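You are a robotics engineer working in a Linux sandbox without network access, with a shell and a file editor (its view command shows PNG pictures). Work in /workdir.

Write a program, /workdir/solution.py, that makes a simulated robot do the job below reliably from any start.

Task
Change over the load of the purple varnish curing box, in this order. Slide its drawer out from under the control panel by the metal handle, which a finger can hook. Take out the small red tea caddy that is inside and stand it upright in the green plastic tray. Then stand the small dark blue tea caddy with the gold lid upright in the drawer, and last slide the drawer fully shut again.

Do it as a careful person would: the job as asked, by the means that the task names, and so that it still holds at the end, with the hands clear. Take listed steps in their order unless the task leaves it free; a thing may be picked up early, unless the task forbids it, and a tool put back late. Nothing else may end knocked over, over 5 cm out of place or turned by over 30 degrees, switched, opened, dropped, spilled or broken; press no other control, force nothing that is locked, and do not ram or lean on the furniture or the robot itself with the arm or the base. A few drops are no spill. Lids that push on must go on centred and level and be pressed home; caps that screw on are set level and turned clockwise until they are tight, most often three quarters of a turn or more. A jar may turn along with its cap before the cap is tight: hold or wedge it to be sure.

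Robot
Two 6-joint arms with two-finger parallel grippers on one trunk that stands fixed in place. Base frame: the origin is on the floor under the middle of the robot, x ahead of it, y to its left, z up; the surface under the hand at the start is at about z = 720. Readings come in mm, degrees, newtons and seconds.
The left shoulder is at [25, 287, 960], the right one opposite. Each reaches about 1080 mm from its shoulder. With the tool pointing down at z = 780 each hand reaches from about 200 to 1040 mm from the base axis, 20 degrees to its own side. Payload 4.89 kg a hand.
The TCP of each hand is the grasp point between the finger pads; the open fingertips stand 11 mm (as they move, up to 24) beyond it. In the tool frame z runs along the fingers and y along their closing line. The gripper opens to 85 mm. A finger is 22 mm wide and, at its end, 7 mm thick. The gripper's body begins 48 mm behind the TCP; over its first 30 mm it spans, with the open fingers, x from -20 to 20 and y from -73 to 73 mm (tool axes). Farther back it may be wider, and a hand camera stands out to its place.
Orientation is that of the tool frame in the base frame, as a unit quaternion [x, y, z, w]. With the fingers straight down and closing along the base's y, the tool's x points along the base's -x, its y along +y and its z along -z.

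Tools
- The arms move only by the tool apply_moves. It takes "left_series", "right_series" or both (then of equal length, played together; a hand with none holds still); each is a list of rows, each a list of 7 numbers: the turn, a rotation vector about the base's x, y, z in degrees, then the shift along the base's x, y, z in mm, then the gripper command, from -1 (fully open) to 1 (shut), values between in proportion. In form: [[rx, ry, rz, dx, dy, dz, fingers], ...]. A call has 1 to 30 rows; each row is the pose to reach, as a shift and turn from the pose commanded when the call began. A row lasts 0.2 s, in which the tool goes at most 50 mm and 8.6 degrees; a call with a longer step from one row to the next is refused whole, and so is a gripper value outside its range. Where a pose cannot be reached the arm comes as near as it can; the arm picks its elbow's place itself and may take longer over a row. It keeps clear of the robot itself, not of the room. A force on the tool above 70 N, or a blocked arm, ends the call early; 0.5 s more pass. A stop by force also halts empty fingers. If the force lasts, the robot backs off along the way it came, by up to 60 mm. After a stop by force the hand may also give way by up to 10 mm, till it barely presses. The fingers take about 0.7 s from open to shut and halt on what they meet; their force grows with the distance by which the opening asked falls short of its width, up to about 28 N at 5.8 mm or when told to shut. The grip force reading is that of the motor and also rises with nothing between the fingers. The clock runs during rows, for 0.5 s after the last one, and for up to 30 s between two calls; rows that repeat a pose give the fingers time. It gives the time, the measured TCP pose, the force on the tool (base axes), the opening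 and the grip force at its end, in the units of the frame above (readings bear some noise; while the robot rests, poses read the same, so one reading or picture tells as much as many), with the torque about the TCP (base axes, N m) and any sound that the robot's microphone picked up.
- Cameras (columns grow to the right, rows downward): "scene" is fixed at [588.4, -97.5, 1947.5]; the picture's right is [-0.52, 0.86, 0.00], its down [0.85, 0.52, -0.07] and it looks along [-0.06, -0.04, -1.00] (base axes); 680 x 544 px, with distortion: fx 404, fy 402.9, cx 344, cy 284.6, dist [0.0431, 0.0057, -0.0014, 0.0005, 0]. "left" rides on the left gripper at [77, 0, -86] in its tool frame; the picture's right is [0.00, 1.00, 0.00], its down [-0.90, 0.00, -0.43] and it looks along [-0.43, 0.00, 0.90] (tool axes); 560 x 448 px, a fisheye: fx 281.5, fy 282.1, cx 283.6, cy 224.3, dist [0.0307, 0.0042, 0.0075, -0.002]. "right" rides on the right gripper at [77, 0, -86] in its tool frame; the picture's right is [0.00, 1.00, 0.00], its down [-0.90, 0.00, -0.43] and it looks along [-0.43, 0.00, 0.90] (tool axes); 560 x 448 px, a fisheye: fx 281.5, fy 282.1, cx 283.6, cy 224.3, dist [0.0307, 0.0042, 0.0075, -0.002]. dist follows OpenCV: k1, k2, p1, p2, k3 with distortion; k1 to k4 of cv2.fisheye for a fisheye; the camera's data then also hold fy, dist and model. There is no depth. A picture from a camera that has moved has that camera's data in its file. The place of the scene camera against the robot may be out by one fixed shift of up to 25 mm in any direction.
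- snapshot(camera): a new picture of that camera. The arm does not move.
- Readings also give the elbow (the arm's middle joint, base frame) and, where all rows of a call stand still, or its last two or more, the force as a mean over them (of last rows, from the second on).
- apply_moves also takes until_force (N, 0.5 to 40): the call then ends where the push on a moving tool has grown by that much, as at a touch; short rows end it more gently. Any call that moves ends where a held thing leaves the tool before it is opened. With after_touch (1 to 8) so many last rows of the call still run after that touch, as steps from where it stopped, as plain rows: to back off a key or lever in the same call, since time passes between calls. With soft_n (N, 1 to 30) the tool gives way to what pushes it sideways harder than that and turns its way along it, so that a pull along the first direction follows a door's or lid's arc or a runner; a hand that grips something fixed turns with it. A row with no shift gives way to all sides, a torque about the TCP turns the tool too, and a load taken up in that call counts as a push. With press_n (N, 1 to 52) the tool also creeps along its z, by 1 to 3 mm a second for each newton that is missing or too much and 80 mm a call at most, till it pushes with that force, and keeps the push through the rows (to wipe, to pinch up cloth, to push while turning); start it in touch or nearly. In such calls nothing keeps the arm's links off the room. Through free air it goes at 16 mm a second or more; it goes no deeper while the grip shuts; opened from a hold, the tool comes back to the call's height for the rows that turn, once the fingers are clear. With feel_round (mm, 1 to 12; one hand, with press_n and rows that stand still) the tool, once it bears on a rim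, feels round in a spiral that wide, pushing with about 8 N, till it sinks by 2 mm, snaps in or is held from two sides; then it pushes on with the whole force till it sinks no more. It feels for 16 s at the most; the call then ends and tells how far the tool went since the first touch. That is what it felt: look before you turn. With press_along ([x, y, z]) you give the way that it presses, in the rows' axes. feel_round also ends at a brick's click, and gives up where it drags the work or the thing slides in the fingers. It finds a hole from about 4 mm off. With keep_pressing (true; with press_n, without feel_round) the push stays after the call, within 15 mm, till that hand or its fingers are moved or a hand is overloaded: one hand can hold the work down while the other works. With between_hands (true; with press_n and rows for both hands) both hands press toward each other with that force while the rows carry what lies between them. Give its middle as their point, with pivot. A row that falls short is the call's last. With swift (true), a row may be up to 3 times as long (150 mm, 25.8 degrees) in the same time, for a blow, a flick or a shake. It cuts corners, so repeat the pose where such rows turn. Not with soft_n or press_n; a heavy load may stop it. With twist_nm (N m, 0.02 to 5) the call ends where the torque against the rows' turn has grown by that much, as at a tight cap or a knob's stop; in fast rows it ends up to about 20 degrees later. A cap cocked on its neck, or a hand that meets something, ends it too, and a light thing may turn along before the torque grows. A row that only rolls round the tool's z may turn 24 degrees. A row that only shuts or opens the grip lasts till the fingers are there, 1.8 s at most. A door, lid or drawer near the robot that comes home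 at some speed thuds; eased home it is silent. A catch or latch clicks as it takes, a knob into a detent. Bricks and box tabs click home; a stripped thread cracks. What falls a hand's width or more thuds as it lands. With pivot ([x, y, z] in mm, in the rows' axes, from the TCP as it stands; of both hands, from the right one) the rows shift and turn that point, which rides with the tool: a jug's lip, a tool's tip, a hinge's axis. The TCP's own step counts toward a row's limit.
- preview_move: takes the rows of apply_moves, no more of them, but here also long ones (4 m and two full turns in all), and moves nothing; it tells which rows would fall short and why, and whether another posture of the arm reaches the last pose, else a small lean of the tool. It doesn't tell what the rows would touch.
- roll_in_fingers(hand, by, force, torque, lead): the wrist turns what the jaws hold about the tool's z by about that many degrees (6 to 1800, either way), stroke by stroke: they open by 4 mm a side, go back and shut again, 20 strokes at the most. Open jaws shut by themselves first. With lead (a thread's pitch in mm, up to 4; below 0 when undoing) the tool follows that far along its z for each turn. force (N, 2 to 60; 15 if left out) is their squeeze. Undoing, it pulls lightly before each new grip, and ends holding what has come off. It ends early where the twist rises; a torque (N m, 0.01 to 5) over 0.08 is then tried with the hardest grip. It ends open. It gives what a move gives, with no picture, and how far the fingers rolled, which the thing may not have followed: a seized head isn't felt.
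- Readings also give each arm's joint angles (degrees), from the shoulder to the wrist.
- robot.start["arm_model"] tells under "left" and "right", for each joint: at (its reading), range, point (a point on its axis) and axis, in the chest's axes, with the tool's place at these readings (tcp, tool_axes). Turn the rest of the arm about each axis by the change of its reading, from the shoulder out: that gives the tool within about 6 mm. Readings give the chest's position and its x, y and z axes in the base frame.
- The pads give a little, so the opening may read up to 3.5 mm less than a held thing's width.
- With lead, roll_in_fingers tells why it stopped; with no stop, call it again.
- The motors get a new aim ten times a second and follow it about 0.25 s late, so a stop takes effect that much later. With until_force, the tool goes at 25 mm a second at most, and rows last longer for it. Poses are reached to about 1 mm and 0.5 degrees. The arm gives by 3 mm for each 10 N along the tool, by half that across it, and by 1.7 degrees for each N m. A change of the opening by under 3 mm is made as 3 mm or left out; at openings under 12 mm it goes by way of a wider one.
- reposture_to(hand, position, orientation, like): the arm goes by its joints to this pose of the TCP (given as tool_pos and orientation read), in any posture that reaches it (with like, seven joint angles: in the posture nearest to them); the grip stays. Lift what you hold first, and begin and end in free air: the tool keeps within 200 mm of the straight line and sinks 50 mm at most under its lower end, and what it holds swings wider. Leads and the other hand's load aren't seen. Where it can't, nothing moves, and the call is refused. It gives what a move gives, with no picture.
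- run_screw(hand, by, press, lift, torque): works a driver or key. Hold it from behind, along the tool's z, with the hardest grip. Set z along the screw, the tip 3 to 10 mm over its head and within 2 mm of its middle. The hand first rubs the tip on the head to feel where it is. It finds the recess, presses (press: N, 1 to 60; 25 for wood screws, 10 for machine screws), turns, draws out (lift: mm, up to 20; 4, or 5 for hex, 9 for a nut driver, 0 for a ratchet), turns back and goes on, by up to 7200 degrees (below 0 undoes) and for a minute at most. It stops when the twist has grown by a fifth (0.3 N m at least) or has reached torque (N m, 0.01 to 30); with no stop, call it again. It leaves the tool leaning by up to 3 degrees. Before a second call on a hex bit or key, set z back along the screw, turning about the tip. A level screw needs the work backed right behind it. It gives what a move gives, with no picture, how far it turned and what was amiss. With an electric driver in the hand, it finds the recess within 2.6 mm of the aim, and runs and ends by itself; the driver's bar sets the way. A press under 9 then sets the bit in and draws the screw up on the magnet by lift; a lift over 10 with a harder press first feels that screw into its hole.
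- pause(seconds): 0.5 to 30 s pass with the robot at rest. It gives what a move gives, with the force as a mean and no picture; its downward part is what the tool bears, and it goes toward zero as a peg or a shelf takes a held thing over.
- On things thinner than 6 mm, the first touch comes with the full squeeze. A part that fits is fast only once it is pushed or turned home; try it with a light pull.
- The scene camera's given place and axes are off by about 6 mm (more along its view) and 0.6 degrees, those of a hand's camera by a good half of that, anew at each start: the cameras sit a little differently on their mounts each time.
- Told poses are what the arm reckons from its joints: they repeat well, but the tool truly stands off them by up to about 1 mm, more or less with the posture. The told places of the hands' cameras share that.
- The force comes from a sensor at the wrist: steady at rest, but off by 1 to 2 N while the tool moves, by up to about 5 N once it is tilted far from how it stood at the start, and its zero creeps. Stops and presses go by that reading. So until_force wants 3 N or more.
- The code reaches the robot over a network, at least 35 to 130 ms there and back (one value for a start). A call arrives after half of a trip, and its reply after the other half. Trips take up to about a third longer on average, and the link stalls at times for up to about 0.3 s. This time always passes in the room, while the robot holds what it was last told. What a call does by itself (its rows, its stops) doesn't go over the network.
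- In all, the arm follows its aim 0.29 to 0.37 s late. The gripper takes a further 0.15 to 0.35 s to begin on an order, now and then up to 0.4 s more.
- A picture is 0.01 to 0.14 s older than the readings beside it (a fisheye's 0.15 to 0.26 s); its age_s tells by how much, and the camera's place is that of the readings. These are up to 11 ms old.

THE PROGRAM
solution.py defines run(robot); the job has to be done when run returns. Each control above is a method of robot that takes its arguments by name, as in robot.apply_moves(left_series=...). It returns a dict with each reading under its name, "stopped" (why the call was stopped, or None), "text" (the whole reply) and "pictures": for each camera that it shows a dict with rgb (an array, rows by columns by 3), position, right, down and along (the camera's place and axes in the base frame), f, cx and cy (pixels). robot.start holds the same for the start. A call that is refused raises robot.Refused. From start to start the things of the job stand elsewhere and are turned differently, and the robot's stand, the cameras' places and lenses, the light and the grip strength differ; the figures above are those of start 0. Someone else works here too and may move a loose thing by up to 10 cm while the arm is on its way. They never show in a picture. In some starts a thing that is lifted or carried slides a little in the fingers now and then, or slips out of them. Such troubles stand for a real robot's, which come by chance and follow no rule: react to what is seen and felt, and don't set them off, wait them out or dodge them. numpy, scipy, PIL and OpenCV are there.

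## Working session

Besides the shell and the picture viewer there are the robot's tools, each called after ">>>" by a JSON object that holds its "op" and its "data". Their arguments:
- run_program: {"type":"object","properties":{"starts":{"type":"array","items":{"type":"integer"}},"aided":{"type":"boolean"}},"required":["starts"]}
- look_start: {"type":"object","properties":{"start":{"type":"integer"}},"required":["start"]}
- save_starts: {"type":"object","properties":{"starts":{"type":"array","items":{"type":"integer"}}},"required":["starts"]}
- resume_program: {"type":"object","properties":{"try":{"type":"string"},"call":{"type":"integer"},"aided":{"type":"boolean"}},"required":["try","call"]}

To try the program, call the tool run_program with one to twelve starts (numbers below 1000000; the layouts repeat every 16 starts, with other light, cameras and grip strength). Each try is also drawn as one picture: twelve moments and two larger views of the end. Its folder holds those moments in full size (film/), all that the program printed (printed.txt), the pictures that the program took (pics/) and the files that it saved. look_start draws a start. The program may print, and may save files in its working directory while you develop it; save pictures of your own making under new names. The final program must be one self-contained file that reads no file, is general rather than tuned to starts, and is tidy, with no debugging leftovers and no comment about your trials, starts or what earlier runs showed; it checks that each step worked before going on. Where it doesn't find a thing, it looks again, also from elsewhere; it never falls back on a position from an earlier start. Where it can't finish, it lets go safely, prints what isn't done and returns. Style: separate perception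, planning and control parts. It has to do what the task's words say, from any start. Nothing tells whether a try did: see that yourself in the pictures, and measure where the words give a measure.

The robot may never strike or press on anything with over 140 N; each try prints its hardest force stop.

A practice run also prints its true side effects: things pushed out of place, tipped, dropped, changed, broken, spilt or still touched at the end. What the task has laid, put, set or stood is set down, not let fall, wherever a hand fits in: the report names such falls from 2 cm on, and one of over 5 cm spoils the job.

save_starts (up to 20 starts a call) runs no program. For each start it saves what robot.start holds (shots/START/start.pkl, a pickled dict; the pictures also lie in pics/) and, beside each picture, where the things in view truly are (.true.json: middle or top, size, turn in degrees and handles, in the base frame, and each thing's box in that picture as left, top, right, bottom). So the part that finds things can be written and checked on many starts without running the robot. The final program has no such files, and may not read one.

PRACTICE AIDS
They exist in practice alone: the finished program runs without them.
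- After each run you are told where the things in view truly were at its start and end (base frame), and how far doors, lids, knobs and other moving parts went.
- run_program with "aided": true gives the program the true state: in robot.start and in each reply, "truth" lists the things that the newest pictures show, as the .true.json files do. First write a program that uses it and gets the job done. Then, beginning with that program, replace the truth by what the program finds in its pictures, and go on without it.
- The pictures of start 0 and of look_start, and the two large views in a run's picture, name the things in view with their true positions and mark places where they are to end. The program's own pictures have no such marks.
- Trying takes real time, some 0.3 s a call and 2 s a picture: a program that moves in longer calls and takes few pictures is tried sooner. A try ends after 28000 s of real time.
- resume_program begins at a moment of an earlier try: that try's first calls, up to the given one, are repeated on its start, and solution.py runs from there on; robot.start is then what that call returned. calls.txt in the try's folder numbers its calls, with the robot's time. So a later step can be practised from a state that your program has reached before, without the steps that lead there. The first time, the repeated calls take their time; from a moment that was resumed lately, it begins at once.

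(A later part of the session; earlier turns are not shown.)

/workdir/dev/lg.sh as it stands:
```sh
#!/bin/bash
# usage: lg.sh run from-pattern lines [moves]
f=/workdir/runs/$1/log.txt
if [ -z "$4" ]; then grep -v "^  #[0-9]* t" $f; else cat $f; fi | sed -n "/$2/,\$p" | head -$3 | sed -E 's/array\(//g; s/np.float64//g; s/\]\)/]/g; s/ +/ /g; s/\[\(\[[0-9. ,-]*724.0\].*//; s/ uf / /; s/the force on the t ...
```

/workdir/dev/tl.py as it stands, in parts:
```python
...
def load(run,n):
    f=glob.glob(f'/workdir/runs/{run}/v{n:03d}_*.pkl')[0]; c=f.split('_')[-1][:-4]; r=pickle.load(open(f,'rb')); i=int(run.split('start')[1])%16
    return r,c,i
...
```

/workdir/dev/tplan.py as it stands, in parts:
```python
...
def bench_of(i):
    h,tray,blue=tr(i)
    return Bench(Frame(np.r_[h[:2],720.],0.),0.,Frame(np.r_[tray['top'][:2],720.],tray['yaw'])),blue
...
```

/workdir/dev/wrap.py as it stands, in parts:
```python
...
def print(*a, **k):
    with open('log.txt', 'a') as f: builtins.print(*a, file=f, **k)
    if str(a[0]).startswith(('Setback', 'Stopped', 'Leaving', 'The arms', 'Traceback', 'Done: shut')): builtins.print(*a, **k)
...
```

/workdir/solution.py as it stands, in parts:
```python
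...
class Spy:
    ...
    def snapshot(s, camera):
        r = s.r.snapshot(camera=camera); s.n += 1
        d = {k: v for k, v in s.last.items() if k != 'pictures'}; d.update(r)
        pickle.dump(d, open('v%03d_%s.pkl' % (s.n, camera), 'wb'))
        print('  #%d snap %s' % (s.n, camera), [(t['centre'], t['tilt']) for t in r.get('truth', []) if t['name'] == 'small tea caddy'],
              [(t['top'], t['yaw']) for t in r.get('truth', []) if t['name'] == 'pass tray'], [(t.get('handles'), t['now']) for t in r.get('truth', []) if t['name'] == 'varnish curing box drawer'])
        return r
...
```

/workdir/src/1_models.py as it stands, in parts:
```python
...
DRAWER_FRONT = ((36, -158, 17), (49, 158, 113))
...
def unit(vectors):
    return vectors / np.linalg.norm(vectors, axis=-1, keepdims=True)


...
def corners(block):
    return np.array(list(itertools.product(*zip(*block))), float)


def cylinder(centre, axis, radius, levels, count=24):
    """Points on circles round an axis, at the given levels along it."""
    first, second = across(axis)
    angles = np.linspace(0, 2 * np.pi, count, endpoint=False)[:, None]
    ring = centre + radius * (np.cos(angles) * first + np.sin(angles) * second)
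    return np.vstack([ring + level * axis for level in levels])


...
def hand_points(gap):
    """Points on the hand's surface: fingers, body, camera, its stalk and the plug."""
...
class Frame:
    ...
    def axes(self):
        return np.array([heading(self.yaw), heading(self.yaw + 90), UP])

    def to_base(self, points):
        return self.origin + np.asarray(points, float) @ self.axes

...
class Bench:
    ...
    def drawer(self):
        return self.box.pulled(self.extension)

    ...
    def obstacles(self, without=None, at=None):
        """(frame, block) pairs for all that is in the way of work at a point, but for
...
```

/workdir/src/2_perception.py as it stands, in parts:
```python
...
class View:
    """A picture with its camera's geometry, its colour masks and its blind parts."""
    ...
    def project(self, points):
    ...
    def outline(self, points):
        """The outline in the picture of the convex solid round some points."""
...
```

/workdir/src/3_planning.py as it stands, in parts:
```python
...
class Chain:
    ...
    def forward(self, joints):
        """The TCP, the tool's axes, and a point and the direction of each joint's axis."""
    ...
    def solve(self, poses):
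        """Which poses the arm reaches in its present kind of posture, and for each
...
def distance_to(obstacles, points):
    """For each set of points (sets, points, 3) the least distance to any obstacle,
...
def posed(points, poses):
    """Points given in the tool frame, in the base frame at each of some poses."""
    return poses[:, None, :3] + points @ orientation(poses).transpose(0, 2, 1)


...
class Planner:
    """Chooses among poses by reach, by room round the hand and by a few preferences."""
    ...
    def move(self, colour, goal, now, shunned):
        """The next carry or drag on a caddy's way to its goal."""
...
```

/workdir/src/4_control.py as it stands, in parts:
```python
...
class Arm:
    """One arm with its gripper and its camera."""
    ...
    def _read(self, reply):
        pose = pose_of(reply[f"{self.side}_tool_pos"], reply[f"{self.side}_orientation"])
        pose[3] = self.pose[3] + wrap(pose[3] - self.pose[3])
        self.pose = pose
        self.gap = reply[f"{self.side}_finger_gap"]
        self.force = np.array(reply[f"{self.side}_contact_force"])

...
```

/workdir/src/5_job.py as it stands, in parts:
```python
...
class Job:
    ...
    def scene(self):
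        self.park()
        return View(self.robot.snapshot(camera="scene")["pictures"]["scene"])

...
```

View /workdir/dev/scenes0.png

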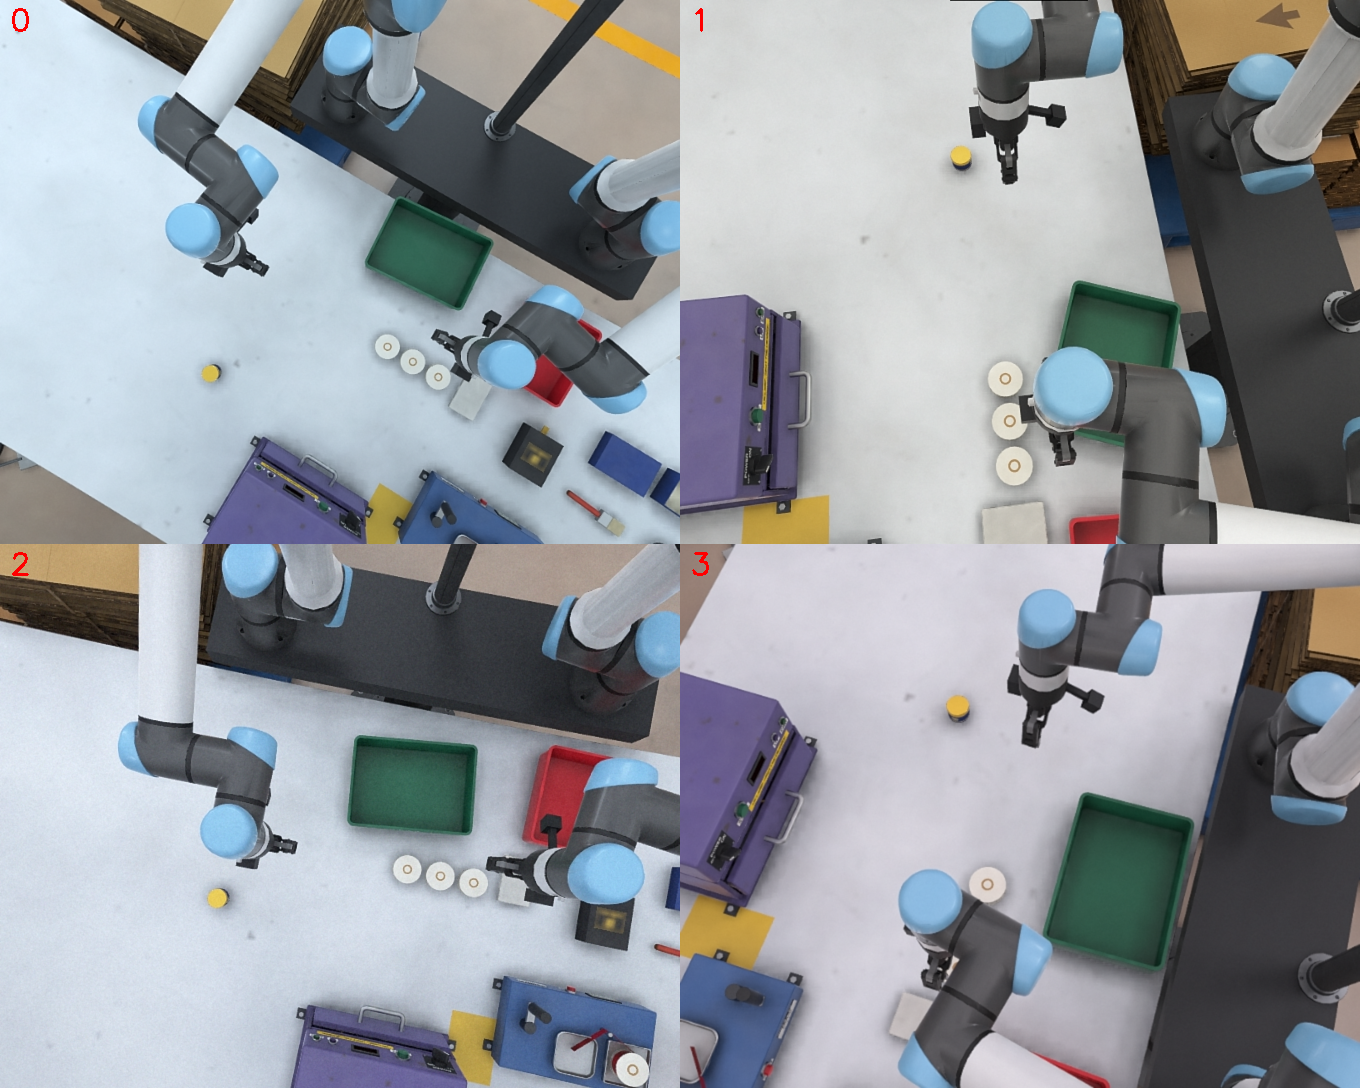

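```bash
cd /workdir && python3 - <<'E'
import json
for i in (0,2):
    T=json.load(open(f'shots/{i}/pics/000_scene.true.json'))
    T=T if isinstance(T,list) else T.get('things',T)
    for t in T: print(i,{k:v for k,v in t.items() if k!='box'})
E
cat dev/tp.py | head -40; W=250 dev/lg.sh 008_start11 "PLAN" 60 m | cut -c1-250
```

```text
0 {'name': 'varnish curing box drawer', 'centre': [1110.0, 50.0, 775.0], 'handles': [[989.0, 50.0, 788.0]], 'moves': 'slides', 'axis': [-1.0, 0.0, 0.0], 'now': 0.0, 'shut_open': [0.0, 200.0]}
0 {'name': 'pass tray', 'top': [328.0, 11.0, 724.0], 'size': [294.0, 214.0], 'yaw': -86.0}
0 {'name': 'small tea caddy', 'centre': [948.0, -352.0, 738.0], 'size': [48.0, 48.0, 36.0], 'yaw': 148.0, 'tilt': 0, 'foot_top_z': [720.0, 756.0]}
0 {'name': 'empty bobbin', 'centre': [620.0, 135.0, 733.0], 'size': [72.0, 72.0, 26.0], 'yaw': -172.0, 'tilt': 0, 'foot_top_z': [720.0, 746.0]}
0 {'name': 'empty bobbin', 'centre': [620.0, 220.0, 733.0], 'size': [72.0, 72.0, 26.0], 'yaw': -24.0, 'tilt': 0, 'foot_top_z': [720.0, 746.0]}
0 {'name': 'empty bobbin', 'centre': [620.0, 50.0, 733.0], 'size': [72.0, 72.0, 26.0], 'yaw': 97.0, 'tilt': 0, 'foot_top_z': [720.0, 746.0]}
0 {'name': 'foam pad', 'centre': [620.0, 330.0, 728.0], 'corners': [[679.0, 291.0, 729.0], [679.0, 369.0, 729.0], [561.0, 369.0, 729.0], [561.0, 291.0, 729.0]], 'top_z': 736.0}
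0 {'name': 'passed tray', 'centre': [328.0, 11.0, 755.0], 'size': [300.0, 220.0, 70.0], 'yaw': -86.0, 'tilt': 0, 'foot_top_z': [720.0, 790.0]}
0 {'name': 'reject tray', 'centre': [400.0, 430.0, 755.0], 'size': [200.0, 240.0, 70.0], 'yaw': -92.0, 'tilt': 0, 'foot_top_z': [720.0, 790.0]}
2 {'name': 'varnish curing box drawer', 'centre': [1060.0, 50.0, 775.0], 'handles': [[939.0, 50.0, 788.0]], 'moves': 'slides', 'axis': [-1.0, 0.0, 0.0], 'now': 0.0, 'shut_open': [0.0, 200.0]}
2 {'name': 'small tea caddy', 'centre': [1021.0, -17.0, 770.0], 'size': [48.0, 48.0, 36.0], 'yaw': -75.0, 'tilt': 0, 'foot_top_z': [752.0, 788.0]}
2 {'name': 'pass tray', 'top': [390.0, 17.0, 724.0], 'size': [294.0, 214.0], 'yaw': 96.0}
2 {'name': 'small tea caddy', 'centre': [763.0, -404.0, 738.0], 'size': [48.0, 48.0, 36.0], 'yaw': 114.0, 'tilt': 0, 'foot_top_z': [720.0, 756.0]}
2 {'name': 'empty bobbin', 'centre': [597.0, 220.0, 733.0], 'size': [72.0, 72.0, 26.0], 'yaw': -24.0, 'tilt': 0, 'foot_top_z': [720.0, 746.0]}
2 {'name': 'empty bobbin', 'centre': [597.0, 135.0, 733.0], 'size': [72.0, 72.0, 26.0], 'yaw': -172.0, 'tilt': 0, 'foot_top_z': [720.0, 746.0]}
2 {'name': 'foam pad', 'centre': [570.0, 330.0, 728.0], 'corners': [[629.0, 291.0, 729.0], [629.0, 369.0, 729.0], [511.0, 369.0, 729.0], [511.0, 291.0, 729.0]], 'top_z': 736.0}
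2 {'name': 'empty bobbin', 'centre': [597.0, 50.0, 733.0], 'size': [72.0, 72.0, 26.0], 'yaw': 97.0, 'tilt': 0, 'foot_top_z': [720.0, 746.0]}
2 {'name': 'passed tray', 'centre': [390.0, 17.0, 755.0], 'size': [300.0, 220.0, 70.0], 'yaw': 96.0, 'tilt': 0, 'foot_top_z': [720.0, 790.0]}
2 {'name': 'ribbon winder crank', 'centre': [873.0, 385.0, 820.0], 'handles': [[855.0, 385.0, 845.0]], 'moves': 'turns', 'axis': [0.0, 0.0, -1.0], 'pivot': [900.0, 385.0, 780.0], 'now': 0.0, 'shut_open': [0.0, 360.0]}
2 {'name': 'reject tray', 'centre': [350.0, 430.0, 755.0], 'size': [200.0, 240.0, 70.0], 'yaw': -92.0, 'tilt': 0, 'foot_top_z': [720.0, 790.0]}
2 {'name': 'varnish curing box power switch', 'centre': [978.0, 170.0, 895.0], 'handles': [[970.0, 170.0, 895.0]], 'moves': 'turns', 'axis': [1.0, 0.0, 0.0], 'pivot': [990.0, 170.0, 895.0], 'now': 0.0, 'shut_open': [0.0, 90.0]}
import sys,time,pickle,json
exec(open('/workdir/src/1_models.py').read()+open('/workdir/src/2_perception.py').read())
np.set_printoptions(precision=1,suppress=True,linewidth=200)
def mkview(r,c,off=(0,0,0)):
    if c=='scene': return View(r['pictures'][c])
    if c+'_tool_pos' not in r:
        p=r['pictures'][c]; M=np.array([p['right'],p['down'],p['along']]).T@np.array([[0,1,0],[-.9023,0,-.4309],[-.4309,0,.9023]])
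        return View(p,pose_of(p['position']-M@np.array([77,0,-86.]),Rotation.from_matrix(M).as_quat()),85,off)
    return View(r['pictures'][c],pose_of(r[c+'_tool_pos'],r[c+'_orientation']),r[c+'_finger_gap'],off)
def calib(i,c):
    s=pickle.load(open(f'/workdir/shots/{i}/start.pkl','rb'))
    return np.zeros(3) if c=='scene' else camera_offset(s['pictures'][c],pose_of(s[c+'_tool_pos'],s[c+'_orientation']),s[c+'_finger_gap'])
def tr(i):
    T=[]
    for c in ['scene','left','right']: T+=json.load(open(f'/workdir/shots/{i}/pics/000_{c}.true.json'))['things']
    h=[t for t in T if t['name']=='varnish curing box drawer'][0]['handles'][0]
    tray=[t for t in T if t['name']=='pass tray'][0]
    blue=[t for t in T if t['name']=='small tea caddy' and t['centre'][2]<750][0]['centre']
    return np.array(h),tray,np.array(blue)
if __name__=='__main__':
  for i in [int(a) for a in sys.argv[1:]] or range(16):
    s=pickle.load(open(f'/workdir/shots/{i}/start.pkl','rb')); h,tray,blue=tr(i)
    for c in ['scene','left','right']:
        t0=time.time(); v=mkview(s,c,calib(i,c)); b=find_box(v); t1=time.time(); t=find_tray(v); t2=time.time(); cs=find_caddies(v,'blue',Bench()); t3=time.time()
        print(i,c[:2],'box',b and ((b.origin-h)[:2],round(b.yaw,1)),'tray',t and ((t[0].origin-tray['top'])[:2],round((t[0].yaw-tray['yaw']+90)%180-90,1),round(t[1],2)),'blue',[((k.centre-blue),k.axis[2],round(k.fit,2),bool(k.colour_seen)) for k in cs],'%.1f %.1f %.1f'%(t1-t0,t2-t1,t3-t2))
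 PLAN Carry(side='left', pick=[ 976.2, 139.4, 778.4, -135.1, 0. , -49.5], opening=(80.0), goal='table', height=24.0, place=[ 659.3, -227.4, 753.9, -135.1, 0. , 40.5], release=(80.0)) room [11.]
 #31 t65.5 l n17 [ 34.7 7.1 -36.1 -55.1 20.4 -26.9 -0.9] -> [856.5 119.2 926. -97.6 0.2 -14.8] F [-0.2, 0.6, 0.8] gap 80.0 []
 #32 t69.6 l n17 [ 31.8 -15.5 -36.2 104.8 20.2 -26. -0.9] -> [ 961.5 139.2 900.6 -134.9 -0.1 -49.4] F [-0.5, 3.3, 2.8] gap 80.0 []
 #33 snap left [([984.0, 145.0, 770.0], 0), ([834.0, -495.0, 738.0], 0)] 
 find_caddies [([983.5, 145.1, 770. ], [0., 0., 1.], 0.95, 0)]
 PLAN Carry(side='left', pick=[ 976.5, 138.1, 778.4, -135.1, 0. , -49.5], opening=(80.0), goal='table', height=24.0, place=[ 659.3, -227.4, 753.9, -135.1, 0. , 40.5], release=(80.0)) room [12.]
 #34 t73.2 l n3 [ 0. -0.2 -0.2 -0.2 -1.1 -0.6 -0.9] -> [ 961.5 138.3 899.7 -134.9 -0.2 -49.5] F [-0.7, 3.2, 2.8] gap 80.0 []
 #35 t77.1 l n16 [ 0. 0. 0. 15. -0.2 -76.3 -0.9] uf6.0 -> [ 976.2 137.7 823.1 -135.1 0.1 -49.6] F [-0.5, 3.2, 3.6] gap 80.0 []
 #36 snap left [([984.0, 145.0, 770.0], 0), ([834.0, -495.0, 738.0], 0)] 
 find_caddies [([983.8, 144.8, 770. ], [0., 0., 1.], 0.95, 0), ([1172.2, -45. , 744. ], [-0.9, 0.4, 0. ], 0.53, 0)]
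 #37 t79.1 l n3 [ 0. 0.2 0.1 0.6 0.1 0.3 -0.9] -> [ 976.2 137.6 823.4 -135.1 0.1 -49.6] F [-0.4, 3.2, 3.6] gap 80.0 []
 #38 t81.7 l n9 [ 0. 0. 0. 0.6 0.2 -45. -0.9] uf6.0 -> [ 977.6 138.1 784.7 -135.1 0.5 -49.8] F [-0.4, 3.3, 3.0] gap 80.0 []
 #39 t83.7 l n3 [0. 0. 0. 0. 0. 0. 1.] -> [ 977.5 138.5 783.5 -135. 0.2 -49.7] F [-2.5, 4.6, 11.6] gap 48.0 []
 #40 t85.4 l n5 [ 0. 0. 0. 0. 0. 45. 1.] -> [ 977.6 138.4 823.5 -135. -0.2 -49.3] F [-0.4, 3.2, 2.6] gap 48.0 []
 #41 t87.6 l n7 [ 0. 0. 0. -16.3 0. 76.5 1. ] -> [ 960.8 138.3 900.2 -135. -0.2 -49.3] F [-0.4, 3.5, 2.3] gap 48.0 []
 #42 t91.4 l n15 [ -31.8 31.7 0.1 -150.7 -182.8 -0.1 1. ] -> [ 810. -44.2 900.5 -135. -0.1 -4.6] F [-0.3, 0.8, -0.2] gap 48.0 []
 #43 t95.1 l n15 [ -31.9 31.9 0. -150.7 -183.2 -0.5 1. ] -> [ 659.9 -227.7 899.7 -135.1 0. 40.4] F [-0.8, -1.8, -1.8] gap 48.0 []
 #44 t100.1 l n21 [ 0. 0. 0. -0.6 0.3 -100.8 1. ] uf5.0 -> [ 659.5 -227.6 799. -135. 0. 40.3] F [-0.7, -1.8, -2.1] gap 48.0 []
 #45 t102.5 l n8 [ 0. 0. 0. -0.2 0.2 -30.1 1. ] uf5.0 -> [ 659. -227.4 768.6 -135.2 -0.1 40.3] F [-1.2, -2.2, -1.9] gap 48.0 []
 #46 t105.3 l n14 [ 0. 0. 0. 0.3 0. -26.7 1. ] uf5.0 -> [ 658.9 -227.4 753.3 -135.1 0. 40.4] F [-0.8, -2.0, -0.4] gap 48.0 stopped in row 11 (left hand): TOUCH
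 #47 t107.3 l n3 [ 0. 0. 0. 0. 0. 0. -0.9] -> [ 659. -227.4 753.3 -135.1 0. 40.4] F [-0.9, -2.0, -1.6] gap 80.3 []
 #48 t108.8 l n4 [ 0. 0. 0. 0. 0. 45. -0.9] -> [ 659.3 -227.5 798.1 -135.2 -0. 40.2] F [-1.2, -2.0, -1.9] gap 80.3 []
 #49 t110.8 l n6 [ 0. 0. 0. 0. 0. 101.9 -0.9] -> [ 659.4 -227.4 900.6 -135.2 -0. 40.2] F [-1.3, -1.9, -1.9] gap 80.3 []
 #50 snap left [([644.0, -232.0, 744.0], 90), ([834.0, -495.0, 738.0], 0)] 
 find_caddies [([ 645.5, -229.2, 744. ], [0.7, 0.7, 0. ], 0.92, 1), ([ 848.9, -530.4, 744. ], [-0.5, 0.9, 0. ], 0.57, 0)]
 PLAN Carry(side='right', pick=[ 639. , -235.7, 753.2, 44.4, 0. , 45. ], opening=(80.0), goal='tray', height=18.0, place=[455. , 56.7, 751.2, 52.4, 0. , -45. ], release=(80.0)) room [54.]
 #51 t122.9 l n20 [ 20.9 -4.2 66.9 -139.7 393.7 74.7 -0.9] -> [519.3 166.7 974.9 -67.5 0.1 20.3] F [0.1, 0.0, -0.2] gap 80.3 []
 #52 t127.6 l n20 [ 11.8 17.9 66.7 -139.3 393.3 75.1 -0.9] -> [ 380. 560. 1049.7 -0.1 0.2 0.1] F [-0.6, -0.1, -0.2] gap 80.3 []
 #53 t132.4 r n20 [ 17.4 -42.7 42.1 259.2 324.3 -150. -0.9] -> [ 638.7 -235. 900.2 44.5 -0.1 45. ] F [0.0, 0.2, 1.3] gap 80.3 []
 #54 snap right [([644.0, -232.0, 744.0], 90), ([834.0, -495.0, 738.0], 0)] 
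 find_caddies [([ 643.4, -234.3, 744. ], [0.7, 0.7, 0. ], 0.82, 1)]
 PLAN Carry(side='right', pick=[ 636.7, -240.7, 753.2, 43.6, 0. , 45. ], opening=(80.0), goal='tray', height=18.0, place=[455. , 56.7, 751.2, 52.4, 0. , -45. ], release=(80.0)) room [54.]
 #55 t138.1 r n3 [ 0.1 0.1 -0.9 -2. -5.7 -0.2 -0.9] -> [ 637.7 -241.4 900.3 43.6 -0. 45.1] F [0.2, -0.2, 1.0] gap 80.3 []
 #56 t143.1 r n21 [ 0. 0. 0. -1. 0.7 -102.1 -0.9] uf6.0 -> [ 636.4 -241.1 798.1 43.6 -0. 45.1] F [0.1, 0.0, 1.4] gap 80.3 []
 #57 snap right [([644.0, -232.0, 744.0], 90), ([834.0, -495.0, 738.0], 0)] 
 find_caddies [([ 645.2, -231.2, 744. ], [0.7, 0.7, 0. ], 0.71, 1)]
 #58 t144.9 r n3 [-0. 0.1 0. 2.2 3.6 0.1 -0.9] -> [ 638. -237.4 798. 43.6 -0. 45.1] F [-0.1, -0.2, 0.9] gap 80.3 []
 #59 t147.4 r n9 [ 0. 0. 0. 0.6 -0.1 -44.8 -0.9] uf6.0 -> [ 638.7 -237.4 752.8 43.6 -0. 45.1] F [0.2, -0.1, 1.2] gap 80.3 []
 #60 t150.0 r n3 [0. 0. 0. 0. 0. 0. 1.] -> [ 638.7 -237.4 753. 43.6 0.3 44.8] F [0.3, 0.0, 1.6] gap 47.2 []
 #61 t151.8 r n5 [ 0. 0. 0. 0. 0. 45. 1.] -> [ 638.9 -237.3 797.8 43.6 0.4 44.7] F [0.2, -0.2, 0.2] gap 47.2 []
 #62 t154.2 r n8 [ 0. 0. 0. 0. 0. 102.2 1. ] -> [ 638.7 -237.3 900.4 43.6 0.4 44.7] F [-0.2, -0.4, 0.4] gap 47.2 []
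 #63 t159.3 r n22 [ -66.9 59.9 7.3 -183.7 294. -0.4 1. ] -> [455.1 57. 900. 52.5 0.1 -44.8] F [0.7, -0.5, -1.6] gap 47.2 []
 #64 snap right [([450.0, 49.0, 892.0], 180), ([834.0, -495.0, 738.0], 0)] 
 find_tray (Frame(origin=[496.2, 52.4, 720. ], yaw=(95.29121660726128)), (0.2957052556629681))
 #65 t164.6 r n21 [ 0. 0. 0. -0.1 -0.3 -103.8 1. ] uf5.0 -> [455.6 56.6 795.5 52.5 0.1 -44.8] F [0.5, 0.1, -0.3] gap 47.2 []
 #66 t167.0 r n8 [ 0. 0. 0. -0.6 0.1 -29.3 1. ] uf5.0 -> [454.8 56.9 766.7 52.5 0.1 -44.8] F [0.1, -0.3, -1.0] gap 47.2 []
 #67 t169.8 r n14 [ 0. 0. 0. 0.2 -0.2 -27.5 1. ] uf5.0 -> [455.2 56.8 750.4 52.5 -0. -44.8] F [0.6, -0.4, 0.3] gap 47.2 stopped in row 11 (right hand): TOUCH
 #68 t171.8 r n3 [ 0. 0. 0. 0. 0. 0. -0.9] -> [455.2 56.8 750.4 52.5 -0. -44.8] F [0.6, -0.4, -0.9] gap 80.0 []
 #69 t173.3 r n4 [ 0. 0. 0. 0. 0. 45. -0.9] -> [454.9 56.6 795.8 52.6 0.1 -44.7] F [0.6, 0.0, -1.2] gap 80.0 []
 #70 t175.3 r n6 [ 0. 0. 0. 0. 0. 104.2 -0.9] -> [454.6 56.4 899.9 52.6 0.1 -44.7] F [0.4, -0.4, -1.1] gap 80.0 []
 #71 snap right [([450.0, 50.0, 742.0], 180), ([834.0, -495.0, 738.0], 0)] 
 find_caddies [([449.1, 50.6, 742. ], [-0., -0., -1.], 0.98, 1)]
 find_tray (Frame(origin=[496.3, 52.5, 720. ], yaw=(95.10240643317982)), (0.5147489563378493))
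 PLAN Carry(side='right', pick=[454.7, 57.9, 751.2, 52.4, 0. , -45. ], opening=(80.0), goal='table', height=24.0, place=[ 761.1, -124. , 753.2, 52.4, 0. , 45. ], release=(80.0)) room [23.5]
 #72 t181.8 r n3 [-0.3 0.1 -0.2 0.1 1.5 0.1 -0.9] -> [454.8 57.5 899.5 52.6 -0.2 -45.2] F [0.4, -0.2, -0.8] gap 80.0 []
 #73 snap right [([450.0, 50.0, 742.0], 180), ([834.0, -495.0, 738.0], 0)] 
 find_caddies [([449.3, 51. , 742. ], [-0., -0., -1.], 0.98, 1)]
 PLAN Carry(side='right', pick=[454.9, 58.3, 751.2, 52.4, 0. , -45. ], opening=(80.0), goal='table', height=24.0, place=[ 761.1, -124. , 753.2, 52.4, 0. , 45. ], release=(80.0)) room [23.3]
 #74 t188.0 r n3 [ 0.3 0. -0.1 0.1 0.8 0.5 -0.9] -> [455. 58.4 899.6 52.5 0.1 -44.8] F [1.0, -0.4, -1.1] gap 80.0 []
 #75 t193.0 r n21 [ 0. 0. 0. -0.1 -0.1 -103.4 -0.9] uf6.0 -> [454.9 58.6 796.8 52.6 0. -44.8] F [0.8, -0.4, -0.6] gap 80.0 []
```

```bash
cd /workdir && ls runs/008_start11 | head -80 | tr '\n' ' '; ls runs/008_start11/film; cat runs/008_start11/printed.txt | tail -20; sed -n 30,42p runs/008_start11/calls.txt | cut -c1-300; grep -n "snap" runs/008_start11/log.txt | sed -n 5,12p | cut -c1-300
```

```text
calls.txt film film.png log.txt pics printed.txt solution.py v003_scene.pkl v006_left.pkl v008_left.pkl v028_left.pkl v030_left.pkl v033_left.pkl v036_left.pkl v050_left.pkl v054_right.pkl v057_right.pkl v064_right.pkl v071_right.pkl v073_right.pkl v076_right.pkl v089_right.pkl v091_right.pkl v094_right.pkl v107_right.pkl v109_right.pkl v112_right.pkl v125_right.pkl v127_right.pkl v130_right.pkl v143_right.pkl v145_right.pkl v148_right.pkl v161_right.pkl v163_right.pkl v166_right.pkl v179_right.pkl v181_right.pkl v184_right.pkl v197_right.pkl v199_right.pkl v202_right.pkl v215_right.pkl 00_0s.png
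01_25s.png
02_42s.png
03_65s.png
04_91s.png
05_132s.png
06_165s.png
07_214s.png
08_271s.png
09_344s.png
10_407s.png
11_488s.png
Stopped: the red caddy could not be stood in the tray. Not done: standing the red caddy in the tray; standing the blue caddy in the drawer; shutting the drawer.
30 59.4 s snapshot
31 65.5 s apply_moves
32 69.6 s apply_moves
33 69.7 s snapshot
34 73.2 s apply_moves
35 77.1 s apply_moves
36 77.2 s snapshot
37 79.1 s apply_moves
38 81.7 s apply_moves
39 83.7 s apply_moves
40 85.4 s apply_moves
41 87.6 s apply_moves
42 91.4 s apply_moves
40:  #30 snap left [([984.0, 145.0, 770.0], 0), ([834.0, -495.0, 738.0], 0)] [([501.0, 56.0, 724.0], -86.0)] [([[789.0, 50.0, 788.0]], 200.0)]
46:  #33 snap left [([984.0, 145.0, 770.0], 0), ([834.0, -495.0, 738.0], 0)] [([501.0, 56.0, 724.0], -86.0)] [([[789.0, 50.0, 788.0]], 200.0)]
51:  #36 snap left [([984.0, 145.0, 770.0], 0), ([834.0, -495.0, 738.0], 0)] [([501.0, 56.0, 724.0], -86.0)] [([[789.0, 50.0, 788.0]], 200.0)]
66:  #50 snap left [([644.0, -232.0, 744.0], 90), ([834.0, -495.0, 738.0], 0)] [([501.0, 56.0, 724.0], -86.0)] [([[790.0, 50.0, 788.0]], 198.7)]
72:  #54 snap right [([644.0, -232.0, 744.0], 90), ([834.0, -495.0, 738.0], 0)] [([501.0, 56.0, 724.0], -86.0)] [([[790.0, 50.0, 788.0]], 198.7)]
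77:  #57 snap right [([644.0, -232.0, 744.0], 90), ([834.0, -495.0, 738.0], 0)] [([501.0, 56.0, 724.0], -86.0)] [([[790.0, 50.0, 788.0]], 198.7)]
85:  #64 snap right [([450.0, 49.0, 892.0], 180), ([834.0, -495.0, 738.0], 0)] [([501.0, 56.0, 724.0], -86.0)] [([[790.0, 50.0, 788.0]], 198.7)]
93:  #71 snap right [([450.0, 50.0, 742.0], 180), ([834.0, -495.0, 738.0], 0)] [([501.0, 56.0, 724.0], -86.0)] [([[790.0, 50.0, 788.0]], 198.7)]
```

```bash
cd /workdir && cat > dev/t8.py <<'E'
exec(open('/workdir/dev/tplan.py').read().split("if __name__=='__main__':\n  rng")[0])
s=pickle.load(open('/workdir/shots/11/start.pkl','rb')); B,blue=bench_of(11); B.extension=200.; P=Planner(s,B)
print(s['arm_model']['left'])
for z in (778.4,784.7):
    pose=np.array([[976.8,138,z,-135.1,0,-49.5]])
    r,links=P.chains['left'].solve(pose)
    obs=B.obstacles('red',np.array([984,145,752.]))
    for p in links[0]: print(p,distance_to(obs,p[None,None]))
    print(distance_to(obs,posed(hand_points(80),pose)))
r=pickle.load(open('/workdir/runs/008_start11/v036_left.pkl','rb')); print(r['left_joint angles'])
E
python3 dev/t8.py
```

```text
{'at': [14.84, 7.57, 0.0, 99.49, 107.08, 89.99, 14.82], 'range': [[-170.0, 170.0], [-95.0, 112.0], [0.0, 0.0], [2.0, 164.0], [-66.0, 273.0], [-170.0, 170.0], [-175.0, 175.0]], 'point': [[60.0, 420.0, 0.0], [24.7, 286.6, 0.0], [24.7, 286.6, 0.0], [112.3, 398.9, 421.3], [474.6, 302.9, 306.3], [442.1, 180.2, 306.3], [538.7, 154.5, 206.3]], 'axis': [[0.0, 0.0, -1.0], [0.2561, 0.9667, 0.0], [0.0, 0.0, 0.0], [0.2561, 0.9667, 0.0], [-0.2561, -0.9667, 0.0], [0.9667, -0.2561, 0.0003], [-0.0003, 0.0003, 1.0]], 'slides': [False, False, False, False, False, False, False], 'tcp': [538.8, 154.5, 64.3], 'tool_axes': [[-1.0, 0.0003, -0.0003], [0.0003, 1.0, -0.0003], [0.0003, -0.0003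, -1.0]]}
[607.3 224.7 965.1] [100.]
[672.9 202.2 940. ] [100.]
[738.4 179.7 915. ] [100.]
[803.9 157.2 889.9] [60.7]
[812.  180.8 889.9] [58.3]
[795.6 132.9 889.9] [64.]
[779.1  85.  889.9] [73.1]
[762.7  37.1 889.9] [81.5]
[741.7  44.4 878.4] [85.4]
[776.6  32.3 897.5] [80.6]
[811.5  20.2 916.5] [84.6]
[846.5   8.1 935.6] [100.]
[833.   -5.3 951.8] [100.]
[850.4  12.  930.8] [98.6]
[867.8  29.4 909.8] [82.4]
[885.2  46.8 888.8] [73.1]
[10.8]
[607.  224.8 970.3] [100.]
[672.6 202.2 945.6] [100.]
[738.3 179.7 920.9] [100.]
[803.9 157.2 896.2] [66.6]
[812.  180.8 896.2] [64.5]
[795.6 132.9 896.2] [69.7]
[779.1  85.  896.2] [78.1]
[762.7  37.1 896.2] [87.1]
[741.7  44.4 884.7] [89.9]
[776.6  32.3 903.8] [85.7]
[811.5  20.2 922.8] [90.8]
[846.5   8.1 941.9] [100.]
[833.   -5.3 958.1] [100.]
[850.4  12.  937.1] [100.]
[867.8  29.4 916.1] [88.3]
[885.2  46.8 895.1] [78.]
[10.8]
[19.0, 77.3, 0.0, 30.5, 135.2, 133.1, -127.1]
```

```bash
cd /workdir && cat src/1_models.py src/2_perception.py src/3_planning.py src/4_control.py > solution.py && cat >> solution.py <<'E'
def run(robot):
    print(robot.start['text'])
    a=Arm.__new__(Arm); a.robot=robot; a.side='right'; a.pose=np.zeros(6); a._read(robot.start); a.asked_gap=85.
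    robot.snapshot(camera='scene')
    a.move(np.array([600,-300,1000,45,0,30.]))
    a.move(np.array([720,-170,900,90,0,55.]))
    robot.snapshot(camera='right')
    a.move(np.array([560,-120,900,60,0,55.]))
    robot.snapshot(camera='right')
    a.move(np.array([880,-230,900,100,0,55.]))
    robot.snapshot(camera='right')
    print(robot.pause(seconds=1)['text'])
E
```

```text
(no output)
```

>>> {"op": "resume_program", "data": {"try": "008_start11", "call": 38, "aided": true}}

```text
start 11: the program ran to its end; ended at 98 s after 9 calls; force stops 0; side effects: uv box drawer is still touched; picture: runs/009_start11/film.png
truly, at the start (base frame, mm): varnish curing box drawer middle [1110.0, 50.0, 775.0], slid to 0.0 (shut 0.0, open 200.0); pass tray top [501.0, 56.0, 724.0], turned -86.0 degrees; small tea caddy middle [834.0, -495.0, 738.0], turned -6.0 degrees; passed tray middle [501.0, 56.0, 755.0], turned -86.0 degrees; foam pad middle [620.0, 330.0, 728.0]; empty bobbin middle [795.0, 135.0, 733.0], turned -172.0 degrees; empty bobbin middle [795.0, 220.0, 733.0], turned -24.0 degrees; empty bobbin middle [795.0, 50.0, 733.0], turned 97.0 degrees; reject tray middle [400.0, 430.0, 755.0], turned -92.0 degrees
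truly, at the end (base frame, mm): varnish curing box drawer middle [911.0, 50.0, 775.0], slid to 199.7 (shut 0.0, open 200.0); small tea caddy middle [984.0, 145.0, 770.0], turned 102.0 degrees; pass tray top [501.0, 56.0, 724.0], turned -86.0 degrees; small tea caddy middle [834.0, -495.0, 738.0], turned -6.0 degrees; varnish curing box drawer compartment top [964.0, 50.0, 752.0], turned -90.0 degrees; varnish curing box power switch middle [1028.0, 170.0, 895.0], turned to 0.0 degrees (shut 0.0, open 90.0); varnish curing box start button middle [1034.0, 90.0, 902.0], slid to -0.0 (shut 0.0, open 5.0); satin lining middle [1050.0, 290.0, 720.0], its own corners [[970.0, 230.0, 720.0], [1130.0, 230.0, 720.0], [1130.0, 350.0, 720.0], [970.0, 350.0, 720.0]], 100% lying open; empty bobbin middle [789.0, 135.0, 733.0], turned -171.0 degrees; empty bobbin middle [792.0, 220.0, 733.0], turned -25.0 degrees; empty bobbin middle [789.0, 50.0, 733.0], turned 98.0 degrees; ribbon winder crank middle [923.0, 385.0, 820.0], turned to 0.0 degrees (shut 0.0, open 360.0); ribbon winder bobbin cup middle [990.0, 500.0, 788.0], turned to 0.0 degrees (shut 0.0, open 360.0); ribbon winder zero button middle [854.0, 490.0, 758.0], slid to -0.0 (shut 0.0, open 5.0); foam pad middle [620.0, 330.0, 728.0]
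truly, parts that move: varnish curing box drawer slides from 0 (shut) to 200 (open) mm: 0 at the start, 0 to 200 on the way, 199.7 at the end; gift box drawer slides from 0 (shut) to 90 (open) mm: 0 at the start, 0 to 0 on the way, 0 at the end; ribbon winder crank turns from 0 (shut) to 360 (open) degrees: 0 at the start, 0 to 0 on the way, 0 at the end; ribbon winder zero button slides from 0 (shut) to 5 (open) mm: -0 at the start, -0 to -0 on the way, -0 at the end; varnish curing box power switch turns from 0 (shut) to 90 (open) degrees: 0 at the start, 0 to 0 on the way, 0 at the end; varnish curing box start button slides from 0 (shut) to 5 (open) mm: -0 at the start, -0 to -0 on the way, -0 at the end; ribbon winder bobbin cup turns from 0 (shut) to 360 (open) degrees: 0 at the start, 0 to 0 on the way, 0 at the end
clock: 81.7
left_tool_pos: [977.7, 138.3, 784.4]
left_orientation: [0.838, 0.348, 0.391, -0.157]
left_contact_force: [-0.4, 3.3, 3.0]
left_ft_torque: [-0.49, 0.19, -0.25]
left_finger_gap: 80.0
left_grasp_force: 0.1
left_joint angles: [18.9, 81.1, 0.0, 28.7, 137.7, 133.0, -127.2]
left_elbow: [455.1, 277.0, 1026.1]
right_tool_pos: [379.3, -560.0, 1050.4]
right_orientation: [0.0, 1.0, 0.0, 0.001]
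right_contact_force: [0.4, 0.2, -0.3]
right_ft_torque: [-0.02, 0.05, 0.0]
right_finger_gap: 85.2
right_grasp_force: 0.1
right_joint angles: [-46.2, -22.9, 0.0, 121.6, 98.8, 90.0, -46.2]
right_elbow: [-49.2, -296.2, 1352.1]
left joints allow a turn about the tool's z of: [40.0, -300.0]
the left forearm leant on something, up to 23 N
chest position: [-0.5, -0.1, 959.9]
chest axes: [[1.0, 0.0, 0.0008], [0.0, 1.0, 0.0], [-0.0008, 0.0, 1.0]]
clock: 98.1
left_tool_pos: [978.0, 138.3, 784.4]
left_orientation: [0.838, 0.348, 0.391, -0.157]
left_contact_force: [-0.6, 3.3, 2.9]
left_mean force: [-0.57, 3.29, 3.0]
left_ft_torque: [-0.49, 0.18, -0.26]
left_finger_gap: 80.0
left_grasp_force: 0.1
left_joint angles: [18.9, 81.1, 0.0, 28.6, 137.7, 133.0, -127.2]
left_elbow: [455.1, 277.0, 1026.1]
right_tool_pos: [880.0, -230.1, 900.6]
right_orientation: [0.68, -0.571, -0.353, -0.296]
right_contact_force: [-0.5, -1.0, 0.6]
right_mean force: [-0.49, -0.73, 0.62]
right_ft_torque: [0.04, -0.04, -0.15]
right_finger_gap: 85.2
right_grasp_force: 0.0
right_joint angles: [-9.3, 60.8, 0.0, 41.7, 77.3, 39.6, -121.3]
right_elbow: [426.8, -473.1, 1167.1]
the left forearm leant on something, up to 20 N
chest position: [-0.3, -0.2, 959.9]
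chest axes: [[1.0, 0.0, 0.0006], [0.0, 1.0, 0.0001], [-0.0006, -0.0001, 1.0]]
```

```bash
cd /workdir && ls runs/009_start11/pics; python3 - <<'E'
import cv2,glob,numpy as np
fs=sorted(glob.glob('/workdir/runs/009_start11/pics/*right.png'))[-3:]
ims=[cv2.resize(cv2.imread(f),None,fx=1.3,fy=1.3) for f in fs]
s=cv2.imread(sorted(glob.glob('/workdir/runs/009_start11/pics/*scene.png'))[-1]); s=cv2.resize(s,ims[0].shape[1::-1])
cv2.imwrite('/workdir/dev/v.png',np.vstack([np.hstack(ims[:2]),np.hstack([ims[2],s])]))
print(fs)
E
```

```text
053_scene.json
053_scene.png
057_right.json
057_right.png
059_right.json
059_right.png
062_right.json
062_right.png
['/workdir/runs/009_start11/pics/057_right.png', '/workdir/runs/009_start11/pics/059_right.png', '/workdir/runs/009_start11/pics/062_right.png']
```

View /workdir/dev/v.png

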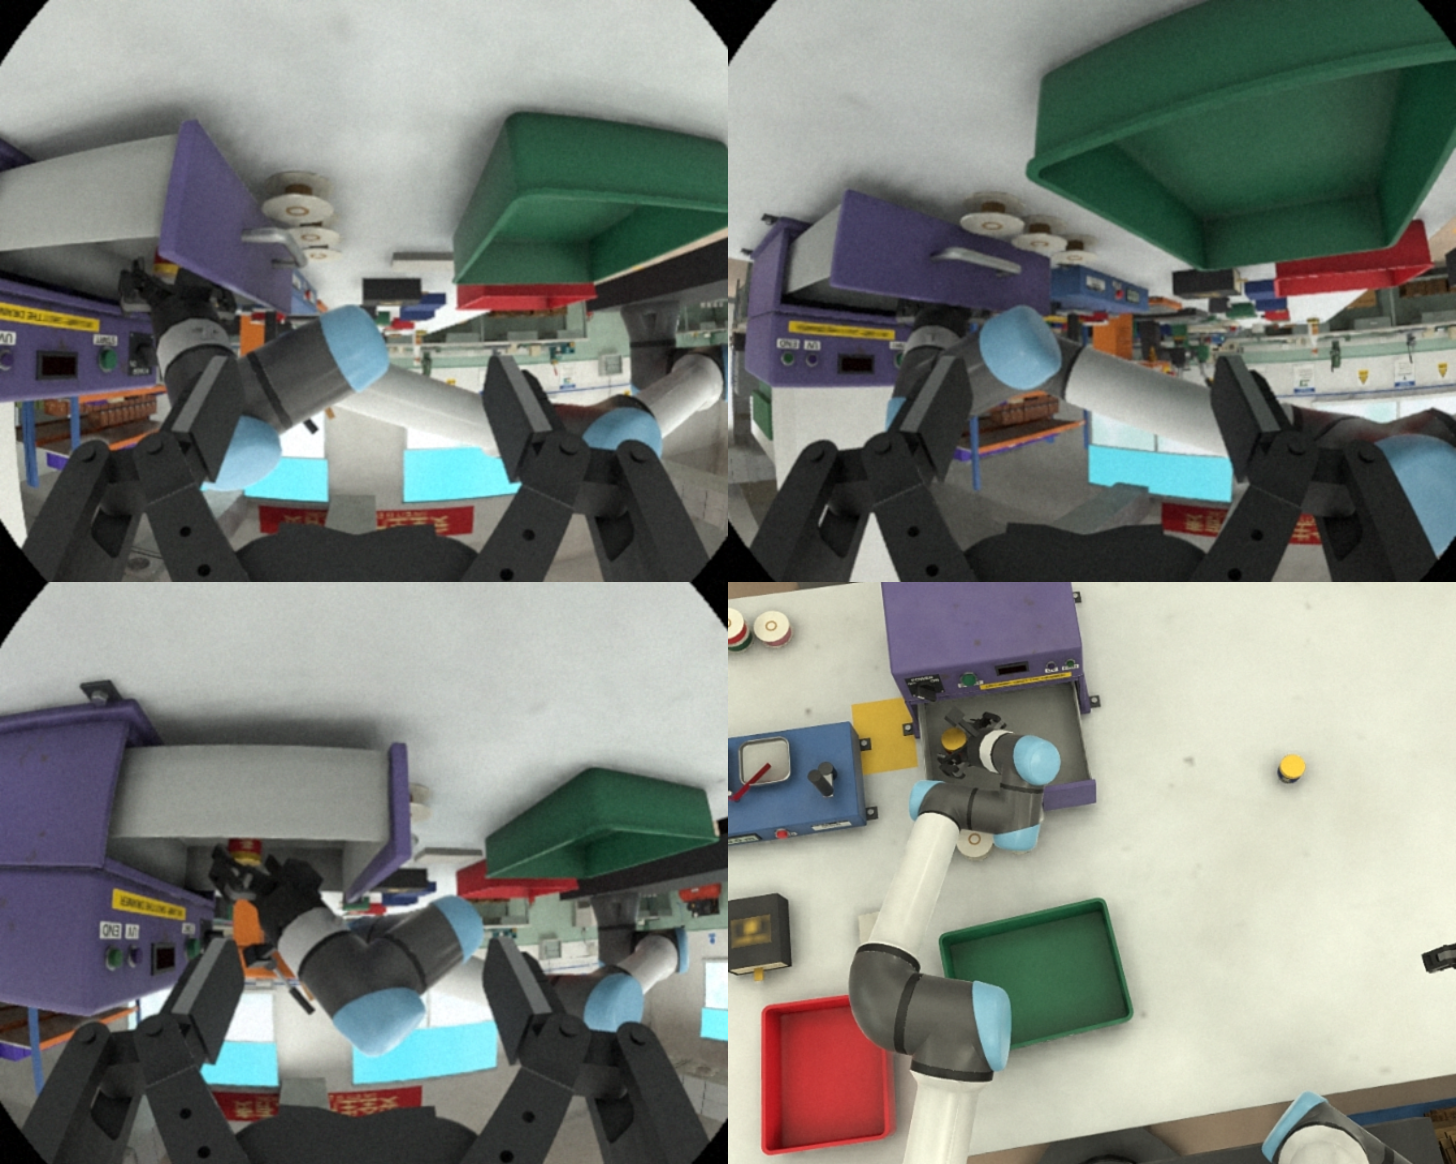

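```bash
cd /workdir && cat >> dev/t8.py <<'E'
import glob
ch=P.chains['left']; tcp,tool,pts,axes=ch.forward(np.array([[18.9,81.1,28.6,137.7,133.0,-127.2]]))
print(tcp,pts[0],axes[0])
ims=[]
for f in sorted(glob.glob('/workdir/runs/009_start11/pics/*.png')):
    d=json.load(open(f[:-4]+'.json')); d=d.get('camera',d) if isinstance(d.get('camera'),dict) else d
    rgb=cv2.imread(f)[:,:,::-1]; d['rgb']=rgb; v=View(d); k=3
    im=cv2.resize(rgb,None,fx=k,fy=k,interpolation=cv2.INTER_CUBIC)
    def dr(p,c): cv2.polylines(im,[(v.outline(p)*k+1).round().astype(np.int32)],True,c)
    dr(B.drawer.to_base(corners(DRAWER_FRONT)),(255,255,0))
    p=pts[0]
    dr(cylinder(p[3],unit(p[2]-p[3]),40,(0,380)),(255,0,0))
    dr(cylinder(p[3],unit(p[3]-p[4]),44,(-60,60)),(0,255,0))
    u=(v.project(p[3][None])[0]*k).astype(int); x0=np.clip(u[0]-350,0,im.shape[1]-700); y0=np.clip(u[1]-270,0,im.shape[0]-540)
    ims.append(im[y0:y0+540,x0:x0+700])
cv2.imwrite('dev/v.png',np.vstack([np.hstack(ims[:2]),np.hstack(ims[2:])])[:,:,::-1])
E
python3 dev/t8.py | tail -14
```

```text
[885.2  46.8 895.1] [78.]
[10.8]
[19.0, 77.3, 0.0, 30.5, 135.2, 133.1, -127.1]
[[978.4 138.  784.3]] [[  60.   420.   960. ]
 [  15.3  289.4  960. ]
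 [ 455.   277.3 1025.8]
 [ 804.1  157.6  893.7]
 [ 763.    37.6  893.7]
 [ 901.1   62.3  875.9]] [[ 0.   0.  -1. ]
 [ 0.3  0.9  0. ]
 [ 0.3  0.9  0. ]
 [-0.3 -0.9 -0. ]
 [ 0.8 -0.3  0.5]
 [-0.5 -0.5  0.6]]
```

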